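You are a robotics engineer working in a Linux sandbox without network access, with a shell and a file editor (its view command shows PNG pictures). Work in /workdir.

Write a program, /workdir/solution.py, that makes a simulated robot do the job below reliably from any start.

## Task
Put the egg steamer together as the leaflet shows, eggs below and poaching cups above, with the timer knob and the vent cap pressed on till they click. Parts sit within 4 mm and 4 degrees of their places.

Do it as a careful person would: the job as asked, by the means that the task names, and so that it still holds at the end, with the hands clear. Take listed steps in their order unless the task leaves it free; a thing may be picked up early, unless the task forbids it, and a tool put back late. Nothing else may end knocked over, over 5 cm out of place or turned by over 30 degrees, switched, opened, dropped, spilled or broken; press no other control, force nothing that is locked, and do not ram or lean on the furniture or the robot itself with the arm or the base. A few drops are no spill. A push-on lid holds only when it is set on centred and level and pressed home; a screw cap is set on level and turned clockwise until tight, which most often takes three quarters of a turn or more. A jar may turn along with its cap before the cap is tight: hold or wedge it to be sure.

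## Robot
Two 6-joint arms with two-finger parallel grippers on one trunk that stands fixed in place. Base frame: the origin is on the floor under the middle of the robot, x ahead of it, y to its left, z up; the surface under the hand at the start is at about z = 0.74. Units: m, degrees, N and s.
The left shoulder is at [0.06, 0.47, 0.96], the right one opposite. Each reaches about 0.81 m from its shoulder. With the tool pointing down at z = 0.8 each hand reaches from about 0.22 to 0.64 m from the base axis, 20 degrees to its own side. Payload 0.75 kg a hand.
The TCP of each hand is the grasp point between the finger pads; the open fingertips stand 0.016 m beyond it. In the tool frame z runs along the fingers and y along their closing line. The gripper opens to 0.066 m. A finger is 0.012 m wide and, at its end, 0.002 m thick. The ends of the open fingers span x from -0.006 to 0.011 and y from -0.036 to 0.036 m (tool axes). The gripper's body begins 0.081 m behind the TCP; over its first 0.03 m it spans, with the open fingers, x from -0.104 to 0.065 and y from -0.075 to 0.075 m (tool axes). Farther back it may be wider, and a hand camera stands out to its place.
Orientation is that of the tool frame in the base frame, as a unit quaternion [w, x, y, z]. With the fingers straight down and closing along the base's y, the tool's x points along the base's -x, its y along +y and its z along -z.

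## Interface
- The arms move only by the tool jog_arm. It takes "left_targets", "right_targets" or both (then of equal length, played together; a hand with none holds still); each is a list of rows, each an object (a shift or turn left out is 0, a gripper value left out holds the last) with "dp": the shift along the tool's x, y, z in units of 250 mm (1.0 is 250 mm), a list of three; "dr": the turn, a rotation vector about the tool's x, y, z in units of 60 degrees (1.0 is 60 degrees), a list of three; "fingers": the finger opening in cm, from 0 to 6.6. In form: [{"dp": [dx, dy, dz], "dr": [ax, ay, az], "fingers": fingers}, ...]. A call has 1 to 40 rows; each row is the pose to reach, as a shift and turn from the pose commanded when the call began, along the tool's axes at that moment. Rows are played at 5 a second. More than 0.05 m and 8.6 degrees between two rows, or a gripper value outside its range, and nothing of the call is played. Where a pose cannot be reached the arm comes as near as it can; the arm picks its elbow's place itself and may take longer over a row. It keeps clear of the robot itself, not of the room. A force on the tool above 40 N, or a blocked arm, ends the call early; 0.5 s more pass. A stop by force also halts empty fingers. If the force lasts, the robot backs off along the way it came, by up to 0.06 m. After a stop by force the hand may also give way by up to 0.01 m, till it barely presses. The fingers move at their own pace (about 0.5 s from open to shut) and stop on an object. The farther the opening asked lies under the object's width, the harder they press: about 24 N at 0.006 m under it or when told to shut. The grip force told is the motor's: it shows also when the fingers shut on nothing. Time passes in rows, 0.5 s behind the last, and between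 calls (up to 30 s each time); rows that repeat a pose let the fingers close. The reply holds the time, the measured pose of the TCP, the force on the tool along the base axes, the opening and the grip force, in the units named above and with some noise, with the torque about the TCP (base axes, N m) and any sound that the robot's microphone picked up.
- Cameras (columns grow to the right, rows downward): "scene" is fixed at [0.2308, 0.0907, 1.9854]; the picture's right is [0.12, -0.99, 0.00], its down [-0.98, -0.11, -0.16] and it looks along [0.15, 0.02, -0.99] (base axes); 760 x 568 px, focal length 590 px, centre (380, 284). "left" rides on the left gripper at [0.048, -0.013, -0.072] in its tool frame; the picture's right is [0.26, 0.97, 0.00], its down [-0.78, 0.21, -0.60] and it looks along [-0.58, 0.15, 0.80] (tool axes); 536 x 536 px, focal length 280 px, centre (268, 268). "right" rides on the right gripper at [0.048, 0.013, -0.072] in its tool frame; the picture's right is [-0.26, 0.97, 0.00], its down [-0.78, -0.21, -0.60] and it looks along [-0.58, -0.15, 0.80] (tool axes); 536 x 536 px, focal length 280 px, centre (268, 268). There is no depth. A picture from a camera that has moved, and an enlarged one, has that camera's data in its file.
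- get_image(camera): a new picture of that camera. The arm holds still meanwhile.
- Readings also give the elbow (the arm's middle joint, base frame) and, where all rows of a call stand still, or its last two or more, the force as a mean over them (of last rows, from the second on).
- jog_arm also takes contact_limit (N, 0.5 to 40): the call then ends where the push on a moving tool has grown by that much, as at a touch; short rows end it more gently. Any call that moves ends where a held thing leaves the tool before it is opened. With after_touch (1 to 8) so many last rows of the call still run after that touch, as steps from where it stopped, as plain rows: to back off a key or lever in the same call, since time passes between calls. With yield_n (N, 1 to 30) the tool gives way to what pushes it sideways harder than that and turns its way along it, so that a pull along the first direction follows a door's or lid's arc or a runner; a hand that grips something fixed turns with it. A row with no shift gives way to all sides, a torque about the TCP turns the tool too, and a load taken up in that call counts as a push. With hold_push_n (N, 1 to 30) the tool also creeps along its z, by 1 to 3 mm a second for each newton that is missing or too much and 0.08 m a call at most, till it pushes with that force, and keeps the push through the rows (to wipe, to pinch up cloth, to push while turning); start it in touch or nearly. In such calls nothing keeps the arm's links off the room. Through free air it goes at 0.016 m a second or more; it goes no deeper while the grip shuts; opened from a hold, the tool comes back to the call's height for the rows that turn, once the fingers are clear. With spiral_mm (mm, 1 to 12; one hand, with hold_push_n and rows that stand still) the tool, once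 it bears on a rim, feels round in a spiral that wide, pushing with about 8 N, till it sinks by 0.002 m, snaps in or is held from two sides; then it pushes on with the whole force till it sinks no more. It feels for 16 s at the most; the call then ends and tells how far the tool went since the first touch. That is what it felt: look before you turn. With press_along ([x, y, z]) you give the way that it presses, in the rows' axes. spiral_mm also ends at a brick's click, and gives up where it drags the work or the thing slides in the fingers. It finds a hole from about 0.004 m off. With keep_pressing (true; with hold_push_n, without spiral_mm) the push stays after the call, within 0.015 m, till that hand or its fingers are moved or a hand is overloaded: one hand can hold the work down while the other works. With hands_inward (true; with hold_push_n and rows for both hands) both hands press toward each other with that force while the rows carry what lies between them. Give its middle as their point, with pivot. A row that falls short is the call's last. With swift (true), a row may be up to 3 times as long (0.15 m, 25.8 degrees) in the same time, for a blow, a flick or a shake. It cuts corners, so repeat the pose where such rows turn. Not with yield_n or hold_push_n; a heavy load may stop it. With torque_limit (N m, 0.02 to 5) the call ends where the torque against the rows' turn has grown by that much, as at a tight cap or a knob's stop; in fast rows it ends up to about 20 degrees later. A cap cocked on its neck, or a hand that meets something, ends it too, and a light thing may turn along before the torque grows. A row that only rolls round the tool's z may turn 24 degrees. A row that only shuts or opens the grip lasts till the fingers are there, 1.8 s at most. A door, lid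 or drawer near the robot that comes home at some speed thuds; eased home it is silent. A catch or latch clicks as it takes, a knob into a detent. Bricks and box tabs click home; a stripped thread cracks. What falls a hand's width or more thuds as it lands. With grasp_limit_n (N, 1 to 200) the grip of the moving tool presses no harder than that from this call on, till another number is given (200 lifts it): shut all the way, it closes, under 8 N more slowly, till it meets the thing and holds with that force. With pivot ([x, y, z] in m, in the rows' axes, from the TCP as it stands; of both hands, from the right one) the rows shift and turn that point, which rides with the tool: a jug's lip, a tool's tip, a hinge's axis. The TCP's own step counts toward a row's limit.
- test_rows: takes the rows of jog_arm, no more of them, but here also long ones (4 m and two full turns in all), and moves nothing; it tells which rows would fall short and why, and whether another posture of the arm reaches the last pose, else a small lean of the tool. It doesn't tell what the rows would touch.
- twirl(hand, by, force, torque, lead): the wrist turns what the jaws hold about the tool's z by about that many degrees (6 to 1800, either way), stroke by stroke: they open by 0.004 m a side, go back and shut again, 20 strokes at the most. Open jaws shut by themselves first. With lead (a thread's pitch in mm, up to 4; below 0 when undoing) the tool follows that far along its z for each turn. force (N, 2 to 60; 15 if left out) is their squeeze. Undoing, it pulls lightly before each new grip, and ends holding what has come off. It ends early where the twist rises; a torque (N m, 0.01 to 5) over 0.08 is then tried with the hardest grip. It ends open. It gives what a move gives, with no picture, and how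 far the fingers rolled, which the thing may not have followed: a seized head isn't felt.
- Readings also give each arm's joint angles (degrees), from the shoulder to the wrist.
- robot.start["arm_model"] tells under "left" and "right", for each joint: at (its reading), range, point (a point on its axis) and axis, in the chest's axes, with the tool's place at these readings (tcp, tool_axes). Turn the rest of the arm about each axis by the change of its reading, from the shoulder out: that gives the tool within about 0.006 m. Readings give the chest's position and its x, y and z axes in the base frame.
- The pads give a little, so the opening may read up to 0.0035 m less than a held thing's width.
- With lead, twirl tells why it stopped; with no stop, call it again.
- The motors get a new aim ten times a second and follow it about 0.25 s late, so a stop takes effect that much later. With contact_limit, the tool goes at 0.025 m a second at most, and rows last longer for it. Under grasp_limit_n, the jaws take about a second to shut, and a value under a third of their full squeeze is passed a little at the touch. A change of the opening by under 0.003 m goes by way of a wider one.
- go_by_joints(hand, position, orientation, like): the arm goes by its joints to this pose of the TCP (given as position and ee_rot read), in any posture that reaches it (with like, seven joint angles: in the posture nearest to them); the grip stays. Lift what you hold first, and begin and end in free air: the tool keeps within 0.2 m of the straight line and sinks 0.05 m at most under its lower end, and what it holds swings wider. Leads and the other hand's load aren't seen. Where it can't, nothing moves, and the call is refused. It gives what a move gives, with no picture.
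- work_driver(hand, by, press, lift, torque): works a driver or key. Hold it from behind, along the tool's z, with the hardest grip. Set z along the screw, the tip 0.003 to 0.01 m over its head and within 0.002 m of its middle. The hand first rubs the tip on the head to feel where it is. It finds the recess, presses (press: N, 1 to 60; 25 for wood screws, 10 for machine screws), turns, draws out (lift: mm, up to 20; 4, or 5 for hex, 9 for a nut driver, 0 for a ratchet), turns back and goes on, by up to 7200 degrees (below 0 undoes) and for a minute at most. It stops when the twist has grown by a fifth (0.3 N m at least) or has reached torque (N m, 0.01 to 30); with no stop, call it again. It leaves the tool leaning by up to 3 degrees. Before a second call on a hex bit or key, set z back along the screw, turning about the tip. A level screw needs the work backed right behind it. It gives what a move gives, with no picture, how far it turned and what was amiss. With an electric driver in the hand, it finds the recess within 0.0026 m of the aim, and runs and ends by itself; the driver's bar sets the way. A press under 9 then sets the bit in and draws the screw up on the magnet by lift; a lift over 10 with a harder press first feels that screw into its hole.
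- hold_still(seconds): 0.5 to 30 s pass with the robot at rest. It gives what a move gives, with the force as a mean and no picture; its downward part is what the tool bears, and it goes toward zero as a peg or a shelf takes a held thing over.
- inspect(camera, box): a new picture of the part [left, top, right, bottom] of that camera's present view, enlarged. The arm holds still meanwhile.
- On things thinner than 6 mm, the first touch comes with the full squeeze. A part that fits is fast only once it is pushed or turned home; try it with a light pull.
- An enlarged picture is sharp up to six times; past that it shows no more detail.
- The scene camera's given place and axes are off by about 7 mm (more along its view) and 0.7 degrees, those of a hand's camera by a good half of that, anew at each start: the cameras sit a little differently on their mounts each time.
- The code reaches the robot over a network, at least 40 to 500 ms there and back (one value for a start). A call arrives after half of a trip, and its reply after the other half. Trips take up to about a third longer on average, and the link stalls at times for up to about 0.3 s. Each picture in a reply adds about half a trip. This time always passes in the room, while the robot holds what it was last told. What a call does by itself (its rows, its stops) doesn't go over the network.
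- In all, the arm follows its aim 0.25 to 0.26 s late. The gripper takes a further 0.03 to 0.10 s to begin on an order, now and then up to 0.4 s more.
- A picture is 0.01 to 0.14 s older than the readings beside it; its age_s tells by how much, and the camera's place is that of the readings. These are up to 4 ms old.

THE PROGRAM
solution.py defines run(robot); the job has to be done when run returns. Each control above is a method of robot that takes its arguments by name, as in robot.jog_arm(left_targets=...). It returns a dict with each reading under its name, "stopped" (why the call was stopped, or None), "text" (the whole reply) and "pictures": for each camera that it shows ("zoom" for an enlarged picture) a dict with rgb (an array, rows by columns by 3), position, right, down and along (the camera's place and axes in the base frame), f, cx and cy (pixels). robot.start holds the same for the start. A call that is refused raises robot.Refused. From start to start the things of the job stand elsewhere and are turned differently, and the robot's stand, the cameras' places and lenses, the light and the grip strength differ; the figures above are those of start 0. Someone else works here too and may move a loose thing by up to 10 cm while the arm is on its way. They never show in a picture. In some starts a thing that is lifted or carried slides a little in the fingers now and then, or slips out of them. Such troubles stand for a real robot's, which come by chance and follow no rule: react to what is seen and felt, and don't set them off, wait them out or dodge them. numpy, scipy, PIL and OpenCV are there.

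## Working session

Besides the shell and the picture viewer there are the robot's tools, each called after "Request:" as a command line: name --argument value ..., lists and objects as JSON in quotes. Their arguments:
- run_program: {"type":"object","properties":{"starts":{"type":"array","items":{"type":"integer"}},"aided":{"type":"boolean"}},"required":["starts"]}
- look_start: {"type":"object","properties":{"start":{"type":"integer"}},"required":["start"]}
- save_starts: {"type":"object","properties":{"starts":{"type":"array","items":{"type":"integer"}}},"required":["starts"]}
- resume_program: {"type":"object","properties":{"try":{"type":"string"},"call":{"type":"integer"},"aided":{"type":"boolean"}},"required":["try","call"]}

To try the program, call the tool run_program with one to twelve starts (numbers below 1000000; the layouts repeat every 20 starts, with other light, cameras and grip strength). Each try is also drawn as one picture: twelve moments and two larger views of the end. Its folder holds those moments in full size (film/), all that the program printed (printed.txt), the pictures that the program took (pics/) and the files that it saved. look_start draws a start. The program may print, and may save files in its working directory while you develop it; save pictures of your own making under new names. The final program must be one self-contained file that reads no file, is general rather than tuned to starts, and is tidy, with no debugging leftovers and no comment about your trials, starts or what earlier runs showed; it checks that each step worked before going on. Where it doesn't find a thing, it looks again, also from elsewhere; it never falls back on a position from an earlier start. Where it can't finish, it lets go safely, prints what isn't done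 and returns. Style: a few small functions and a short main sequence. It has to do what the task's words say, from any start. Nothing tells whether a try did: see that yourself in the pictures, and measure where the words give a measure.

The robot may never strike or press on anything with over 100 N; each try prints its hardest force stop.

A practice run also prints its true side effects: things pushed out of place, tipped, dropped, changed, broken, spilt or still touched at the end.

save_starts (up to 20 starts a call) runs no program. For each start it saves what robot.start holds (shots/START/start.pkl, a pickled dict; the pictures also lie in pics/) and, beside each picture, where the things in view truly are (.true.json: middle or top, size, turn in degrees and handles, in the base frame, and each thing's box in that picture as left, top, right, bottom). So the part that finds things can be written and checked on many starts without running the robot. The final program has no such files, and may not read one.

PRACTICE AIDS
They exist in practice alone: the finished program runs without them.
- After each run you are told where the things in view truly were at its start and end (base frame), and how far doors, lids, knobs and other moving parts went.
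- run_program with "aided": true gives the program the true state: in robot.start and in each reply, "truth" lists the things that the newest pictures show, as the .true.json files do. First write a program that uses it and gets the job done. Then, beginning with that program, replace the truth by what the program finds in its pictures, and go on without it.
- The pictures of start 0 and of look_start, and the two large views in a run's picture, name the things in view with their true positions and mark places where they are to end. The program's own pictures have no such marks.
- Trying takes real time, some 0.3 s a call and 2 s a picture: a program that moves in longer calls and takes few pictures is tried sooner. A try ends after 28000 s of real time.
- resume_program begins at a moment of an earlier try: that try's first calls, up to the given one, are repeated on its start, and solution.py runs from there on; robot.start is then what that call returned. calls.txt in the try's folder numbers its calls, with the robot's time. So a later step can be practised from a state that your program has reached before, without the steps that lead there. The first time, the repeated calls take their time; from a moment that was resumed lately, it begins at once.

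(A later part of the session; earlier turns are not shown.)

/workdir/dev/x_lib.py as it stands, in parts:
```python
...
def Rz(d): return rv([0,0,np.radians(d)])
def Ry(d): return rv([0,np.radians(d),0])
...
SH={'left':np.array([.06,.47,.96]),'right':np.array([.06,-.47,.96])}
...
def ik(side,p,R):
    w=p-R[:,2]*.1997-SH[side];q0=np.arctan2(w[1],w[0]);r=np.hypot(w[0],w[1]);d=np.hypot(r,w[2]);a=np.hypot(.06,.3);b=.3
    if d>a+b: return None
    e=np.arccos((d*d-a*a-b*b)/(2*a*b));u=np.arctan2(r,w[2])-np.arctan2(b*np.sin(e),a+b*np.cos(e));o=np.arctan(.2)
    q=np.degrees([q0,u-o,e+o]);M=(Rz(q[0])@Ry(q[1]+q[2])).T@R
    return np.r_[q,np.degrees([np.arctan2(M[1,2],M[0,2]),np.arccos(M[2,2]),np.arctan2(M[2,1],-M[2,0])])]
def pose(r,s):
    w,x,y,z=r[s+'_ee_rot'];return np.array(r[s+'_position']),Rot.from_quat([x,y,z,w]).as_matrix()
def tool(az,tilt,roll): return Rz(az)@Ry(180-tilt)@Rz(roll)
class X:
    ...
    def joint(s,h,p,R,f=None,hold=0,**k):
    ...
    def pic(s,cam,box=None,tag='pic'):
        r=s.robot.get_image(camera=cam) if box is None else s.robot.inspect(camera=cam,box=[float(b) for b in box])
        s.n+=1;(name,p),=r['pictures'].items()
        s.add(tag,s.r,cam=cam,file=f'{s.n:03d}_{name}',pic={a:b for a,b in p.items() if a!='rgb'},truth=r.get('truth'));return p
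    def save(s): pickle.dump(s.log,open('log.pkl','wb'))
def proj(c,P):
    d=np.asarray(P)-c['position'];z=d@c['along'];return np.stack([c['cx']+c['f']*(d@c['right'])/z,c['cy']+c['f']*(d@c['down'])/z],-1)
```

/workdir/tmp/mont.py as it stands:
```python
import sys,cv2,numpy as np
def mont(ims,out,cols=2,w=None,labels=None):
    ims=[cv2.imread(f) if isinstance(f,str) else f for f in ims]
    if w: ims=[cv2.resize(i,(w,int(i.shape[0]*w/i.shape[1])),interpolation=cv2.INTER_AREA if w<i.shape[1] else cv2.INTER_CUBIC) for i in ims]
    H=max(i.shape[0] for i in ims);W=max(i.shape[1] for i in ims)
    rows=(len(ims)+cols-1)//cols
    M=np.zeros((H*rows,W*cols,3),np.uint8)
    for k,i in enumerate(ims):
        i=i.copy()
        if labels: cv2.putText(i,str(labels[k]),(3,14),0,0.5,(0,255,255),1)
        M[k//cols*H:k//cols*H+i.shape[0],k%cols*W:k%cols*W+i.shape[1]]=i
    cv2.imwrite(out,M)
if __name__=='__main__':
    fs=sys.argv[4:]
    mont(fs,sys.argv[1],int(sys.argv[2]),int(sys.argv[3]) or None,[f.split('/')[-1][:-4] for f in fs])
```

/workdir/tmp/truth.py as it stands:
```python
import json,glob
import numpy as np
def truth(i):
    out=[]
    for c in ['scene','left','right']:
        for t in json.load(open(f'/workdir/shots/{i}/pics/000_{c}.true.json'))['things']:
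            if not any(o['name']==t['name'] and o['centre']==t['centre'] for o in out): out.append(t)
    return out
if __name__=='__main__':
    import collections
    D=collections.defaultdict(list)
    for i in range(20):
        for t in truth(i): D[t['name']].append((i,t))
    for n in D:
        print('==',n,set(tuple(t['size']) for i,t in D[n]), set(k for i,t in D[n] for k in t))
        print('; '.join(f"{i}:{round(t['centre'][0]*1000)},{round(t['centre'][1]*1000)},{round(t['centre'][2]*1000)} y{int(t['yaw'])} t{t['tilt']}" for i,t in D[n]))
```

View /workdir/tmp/a.png

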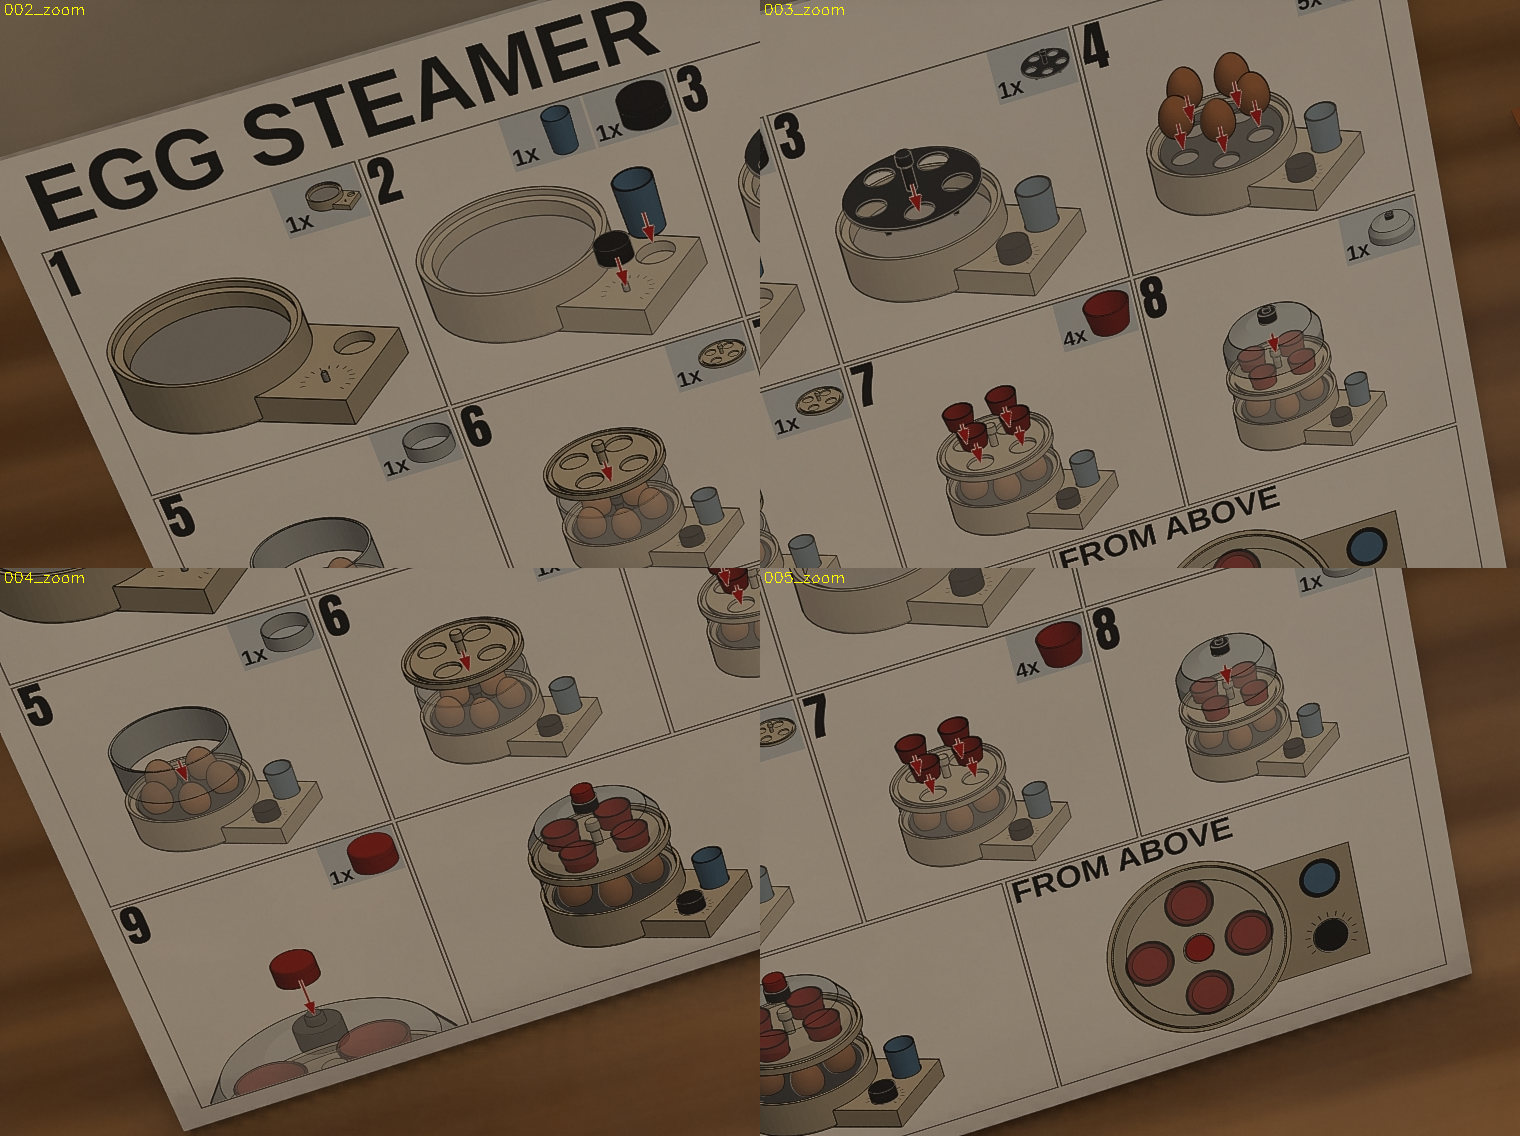

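```bash
cd /workdir; ls runs/003_start2/pics | grep png | tr '\n' ' '; cat > tmp/an1.py <<'E'
import sys;sys.path.insert(0,'dev')
from x_lib import *
np.set_printoptions(precision=2,suppress=True,linewidth=200)
L=pickle.load(open(sys.argv[1]+'/log.pkl','rb'))
for i,e in enumerate(L):
    if 'h' not in e: continue
    if not (16<i<24 or 48<=i<69 or 76<=i<86): continue
    h=e['h'];p,R=pose(e['r'],h);pc,Rc=e['cmd'][h]
    print(i,((pc)@Rz(45)*1000).round(1)[[0,2]],((p)@Rz(45)*1000).round(1)[[0,2]],ik(h,pc,Rc)[[1,2,4]],np.array(e['r'][h+'_joint angles'])[[1,3,5]],(np.array(e['r'][h+'_contact_force'])@Rz(45)).round(0)[[0,2]])
E
python3 tmp/an1.py runs/003_start2
```

```text
000_left.png 000_right.png 000_scene.png 006_scene.png 153_right.png 156_right.png 158_right.png 160_right.png 162_right.png 165_right.png 167_right.png 169_right.png 171_right.png 174_right.png 176_right.png 178_right.png 180_right.png 183_right.png 185_right.png 187_right.png 191_left.png 193_left.png 196_left.png 198_left.png 200_left.png 202_left.png 204_left.png 207_left.png 209_left.png 211_left.png 213_left.png 215_left.png 218_left.png 220_left.png 222_left.png 226_left.png 17 [232.1 950. ] [230.7 951.6] [36.01 57.37 86.62] [36.  57.2 87.2] [-8. -2.]
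18 [231.1 950. ] [230.8 951.6] [35.75 57.82 86.42] [36.  57.1 87.2] [-7. -1.]
19 [230.1 950. ] [231.1 951.6] [35.5  58.27 86.23] [36.  57.1 87.1] [-3.  1.]
20 [228.1 950. ] [230.4 948.9] [34.99 59.15 85.86] [36.  57.6 86.8] [5. 1.]
21 [226.1 950. ] [227.7 943.4] [34.49 60.02 85.49] [36.  58.7 86.4] [7. 1.]
22 [224.1 950. ] [225.8 941.1] [34.   60.87 85.13] [35.8 59.6 85.8] [8. 0.]
23 [222.1 950. ] [224.2 941.3] [33.52 61.7  84.78] [35.3 60.3 85.6] [7. 1.]
48 [212.1 950. ] [211.6 942.9] [31.18 65.7  83.12] [32.1 65.5 83.4] [-2. -2.]
49 [212.1 951. ] [211.6 943.1] [31.15 65.55 83.3 ] [32.1 65.5 83.4] [-1. -2.]
50 [212.1 952. ] [211.1 943.3] [31.12 65.41 83.47] [32.1 65.5 83.6] [-1. -2.]
51 [212.1 953. ] [211.1 943.9] [31.1  65.26 83.65] [32.  65.5 83.6] [-1. -1.]
52 [212.1 954. ] [210.7 944.2] [31.07 65.11 83.82] [32.  65.4 83.8] [ 0. -1.]
53 [212.1 956. ] [211.3 946.5] [31.02 64.81 84.17] [32.  65.  84.1] [-2. -2.]
54 [212.1 958. ] [211.5 949. ] [30.98 64.5  84.52] [32.  64.5 84.6] [-1. -1.]
55 [212.1 962. ] [211.  951.7] [30.89 63.87 85.23] [32.  64.  85.3] [-1. -3.]
56 [212.1 966. ] [211.  954.7] [30.82 63.23 85.95] [32.  63.5 85.9] [-0. -2.]
57 [212.1 970. ] [210.5 957.1] [30.76 62.57 86.67] [31.9 63.1 86.5] [ 1. -3.]
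58 [212.1 969. ] [210.5 957.5] [30.77 62.74 86.49] [31.9 63.  86.6] [ 0. -2.]
59 [212.1 968. ] [211.1 958.4] [30.79 62.9  86.31] [31.9 62.9 86.6] [-0. -2.]
60 [212.1 966. ] [212.7 958.4] [30.82 63.23 85.95] [31.9 62.9 86.2] [4. 0.]
61 [212.1 964. ] [214.  958.5] [30.85 63.56 85.59] [31.9 62.9 85.8] [6. 1.]
62 [212.1 962. ] [213.8 957. ] [30.89 63.87 85.23] [31.9 63.2 85.4] [ 7. -0.]
63 [212.1 960. ] [213.5 954.9] [30.93 64.19 84.88] [31.9 63.6 85.1] [6. 1.]
64 [212.1 958. ] [213.5 954.1] [30.98 64.5  84.52] [31.9 63.8 84.8] [6. 1.]
65 [212.1 956. ] [213.6 953. ] [31.02 64.81 84.17] [31.9 64.  84.6] [4. 1.]
66 [212.1 954. ] [213.5 950.6] [31.07 65.11 83.82] [31.9 64.5 84.1] [5. 0.]
67 [212.1 952. ] [214.1 950.3] [31.12 65.41 83.47] [31.9 64.5 83.8] [4. 2.]
68 [212.1 950. ] [213.6 947.9] [31.18 65.7  83.12] [31.9 65.  83.4] [4. 0.]
76 [402. 920.] [401.4 918.2] [53.91 36.97 54.14] [54.2 36.6 54.6] [-10.   0.]
77 [404. 920.] [403.1 918.8] [54.8  35.25 54.97] [54.9 35.3 55.3] [-11.   0.]
78 [408. 920.] [407.4 918.4] [56.8  31.38 56.85] [57.2 30.9 57.4] [-10.  -1.]
79 [412. 920.] [411.6 919. ] [59.27 26.56 59.2 ] [59.9 25.4 60.1] [-10.  -1.]
80 [416. 920.] [414.7 908.7] [62.98 19.22 62.83] [64.5 18.1 63.7] [ 5. -1.]
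81 [415. 920.] [415.4 918.8] [61.8  21.56 61.67] [64.3 16.7 64.5] [-6.  1.]
82 [414. 920.] [413.7 900.7] [60.84 23.45 60.73] [64.7 18.8 63.4] [ 8. -2.]
83 [412. 920.] [412.3 903.3] [59.27 26.56 59.2 ] [62.4 23.1 61.2] [10. -0.]
84 [410. 920.] [410.9 902.3] [57.95 29.13 57.94] [61.5 25.  60.3] [12.  0.]
85 [408. 920.] [408.5 902.3] [56.8  31.38 56.85] [60.  28.  58.9] [12. -1.]
```

```bash
cd /workdir; rm tmp/a.png; python3 tmp/mont.py tmp/a.png 3 536 runs/003_start2/pics/{153,160,167,171,178,187}_right.png
```

```text
(no output)
```

View /workdir/tmp/a.png

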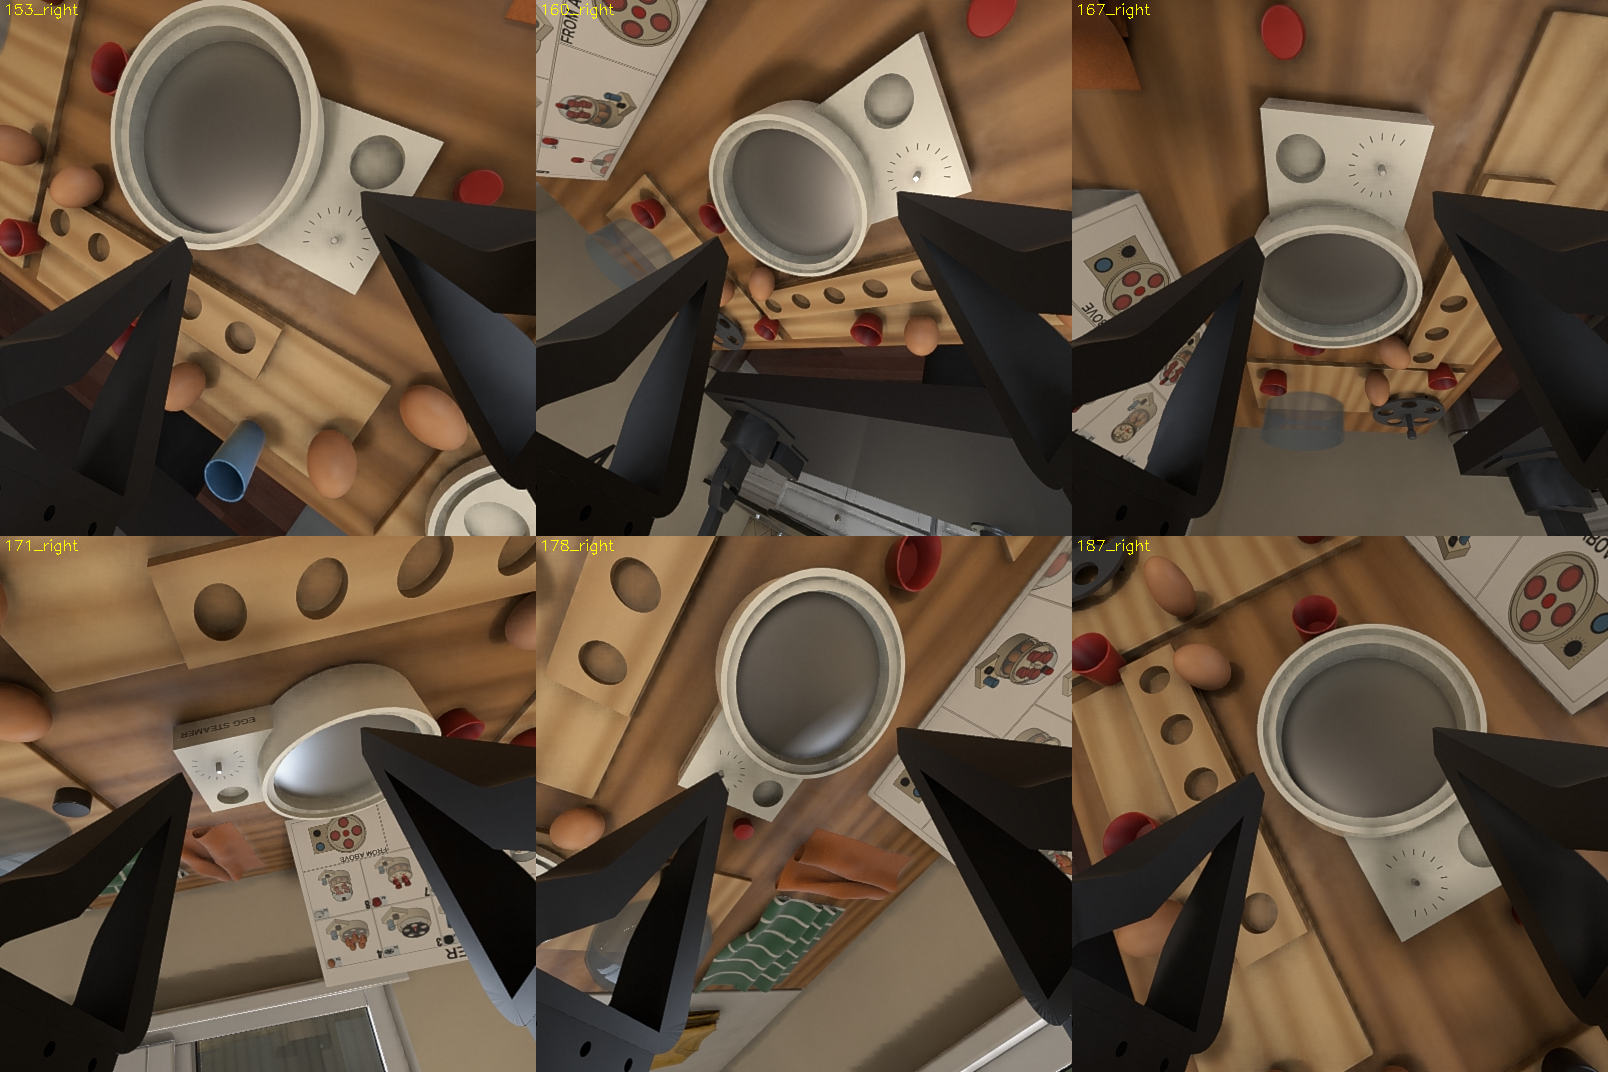

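```bash
cd /workdir
cat > tmp/load.py <<'E'
import pickle,glob,cv2,numpy as np
def load(run):
    L=pickle.load(open(run+'/log.pkl','rb'))
    fs=sorted(glob.glob(run+'/pics/*.png'),key=lambda f:int(f.split('/')[-1].split('_')[0]))[3:]
    P=[e for e in L if 'pic' in e]
    assert len(P)==len(fs),(len(P),len(fs))
    for e,f in zip(P,fs): e['file']=f;e['pic']['rgb']=cv2.imread(f)[:,:,::-1].copy()
    return L,P
E
cat > dev/x2.py <<'E'
def run(robot):
    x=X(robot)
    T={}
    for t in robot.start['truth']: T.setdefault(t['name'],[]).append(np.array(t['centre']))
    def park(h): x.joint(h,[.2,.75*np.sign(SH[h][1]),1.05],tool(60*np.sign(SH[h][1]),0,0))
    park('left');park('right')
    def mount(h):
        c=robot.start['pictures'][h];p0,R0=pose(robot.start,h)
        return R0.T@(c['position']-p0),R0.T@(c['along']-.3*c['down'])/np.hypot(1,.3)
    def view(h,b,rad,daz,tilt,dist,roll=0):
        cp,al=mount(h);d=b-SH[h];az=np.degrees(np.arctan2(d[1],d[0]))
        R=tool(az+daz,tilt,roll);p=b-R@al*dist-R@cp
        if p[2]<.85: p[2]=.85
        if not x.joint(h,p+[0,0,.03],R): return
        x.joint(h,p,R,hold=2)
        c=x.pic(h);u=proj(c,b);s=c['f']*rad/dist*1.15+22
        x.pic(h,np.clip([u[0]-s,u[1]-s,u[0]+s,u[1]+s],0,535))
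        x.joint(h,p+[0,0,.06],R)
    b=T['steamer base'][0]
    for h,c,rad,dist in (('right',b+[0,-.09,0],.05,.2),('right',b+[0,.035,.02],.09,.26),('right',T['poaching tier'][0],.09,.24),('right',T['domed lid'][0],.09,.24),('right',T['water beaker'][0],.035,.19),('right',T['vent cap'][0],.02,.2),
        ('left',T['egg rack'][0],.08,.22),('left',T['steam ring'][0],.09,.25),('left',T['poaching cup'][0],.03,.19),('left',T['brown egg'][0],.03,.19)):
        view(h,c,rad,0,-15,dist);view(h,c,rad,25,15,dist);view(h,c,rad,-10,45,dist*1.2)
        if h=='right' and rad==.02: park(h)
    park('left')
    c=x.pic('scene')
    for n,ts in T.items():
        u=proj(c,ts[0]);x.pic('scene',[u[0]-76,u[1]-57,u[0]+76,u[1]+57])
    x.joint('left',[.36,.2,1.0],tool(-90,60,0),hold=2)
    for f,roll in ((6.6,0),(6.6,90),(4,90),(0,90),(0,45),(0,0),(6.6,-90)):
        x.joint('right',[.36,-.03,.95],tool(0,0,-roll),f=f,hold=4);c=x.pic('left');u=proj(c,[.36,-.03,1.02]);x.pic('left',[u[0]-120,u[1]-120,u[0]+120,u[1]+120])
    x.save()
E
cat dev/x_lib.py dev/x2.py > solution.py
```

```text
(no output)
```

Request:
run_program --starts '[10]' --aided true

```text
start 10: the program ran to its end; ended at 187 s after 156 calls; force stops 0; side effects: none; picture: runs/004_start10/film.png
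truly, at the start (base frame, m): steamer base middle [0.513, -0.008, 0.772], turned -90.0 degrees; egg rack middle [0.341, 0.357, 0.781], turned 20.0 degrees; brown egg middle [0.56, 0.17, 0.768], turned -156.0 degrees; brown egg middle [0.425, 0.162, 0.765], turned -40.0 degrees; brown egg middle [0.659, 0.039, 0.768], turned 174.0 degrees; brown egg middle [0.372, 0.007, 0.781], turned -90.0 degrees; brown egg middle [0.314, -0.219, 0.77], turned 16.0 degrees; steam ring middle [0.58, 0.311, 0.78], turned 6.0 degrees; poaching tier middle [0.367, -0.33, 0.778], turned -90.0 degrees; poaching cup middle [0.304, 0.205, 0.765], turned -90.0 degrees; poaching cup middle [0.304, 0.127, 0.765], turned -90.0 degrees; poaching cup middle [0.278, 0.034, 0.765], turned 112.0 degrees; poaching cup middle [0.261, -0.046, 0.762], turned -61.0 degrees; domed lid middle [0.563, -0.33, 0.796], turned -90.0 degrees; water beaker middle [0.376, -0.12, 0.78], turned 175.0 degrees; vent cap middle [0.521, -0.212, 0.748], turned 7.0 degrees
truly, at the end (base frame, m): steamer base middle [0.513, -0.008, 0.772], turned -90.0 degrees; egg rack middle [0.341, 0.357, 0.781], turned 20.0 degrees; brown egg middle [0.56, 0.17, 0.768], turned -156.0 degrees; brown egg middle [0.425, 0.162, 0.765], turned -40.0 degrees; brown egg middle [0.659, 0.039, 0.768], turned 174.0 degrees; brown egg middle [0.372, 0.007, 0.781], turned -90.0 degrees; brown egg middle [0.314, -0.219, 0.77], turned 16.0 degrees; steam ring middle [0.58, 0.311, 0.78], turned 6.0 degrees; poaching tier middle [0.367, -0.33, 0.778], turned -90.0 degrees; poaching cup middle [0.304, 0.205, 0.765], turned -90.0 degrees; poaching cup middle [0.304, 0.127, 0.765], turned -90.0 degrees; poaching cup middle [0.278, 0.034,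 0.765], turned 112.0 degrees; poaching cup middle [0.261, -0.046, 0.762], turned -61.0 degrees; domed lid middle [0.563, -0.33, 0.796], turned -90.0 degrees; water beaker middle [0.376, -0.12, 0.78], turned 175.0 degrees; vent cap middle [0.521, -0.212, 0.748], turned 7.0 degrees
unreachable [ 0.52070306 -0.08634485  0.91821366] None
unreachable [0.51202704 0.03988072 0.9978152 ] None
unreachable [ 0.57093234 -0.31986502  0.98194802] None
unreachable [ 0.53063801 -0.20188623  0.89421366] None
unreachable [0.58595084 0.30059569 0.97596849] None
unreachable [0.56978489 0.1606524  0.90436581] None
```

```bash
cd /workdir; rm -f tmp/a.png tmp/b.png; python3 - <<'E'
import sys;sys.path.insert(0,'tmp')
from load import *;from mont import mont
L,P=load('runs/004_start10')
Z=[(i,e) for i,e in enumerate(P) if 'zoom' in e['file'] and e['cam']!='scene']
print(len(P),[i for i,e in enumerate(P) if e['cam']=='scene'],set(e['pic']['rgb'].shape for e in P))
mont([e['file'] for i,e in Z[:24]],'tmp/a.png',6,300,[i for i,e in Z[:24]])
mont([e['file'] for i,e in Z[24:]],'tmp/b.png',4,440,[i for i,e in Z[24:]])
E
```

```text
72 [48, 49, 50, 51, 52, 53, 54, 55, 56, 57] {(568, 760, 3), (536, 536, 3)}
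```

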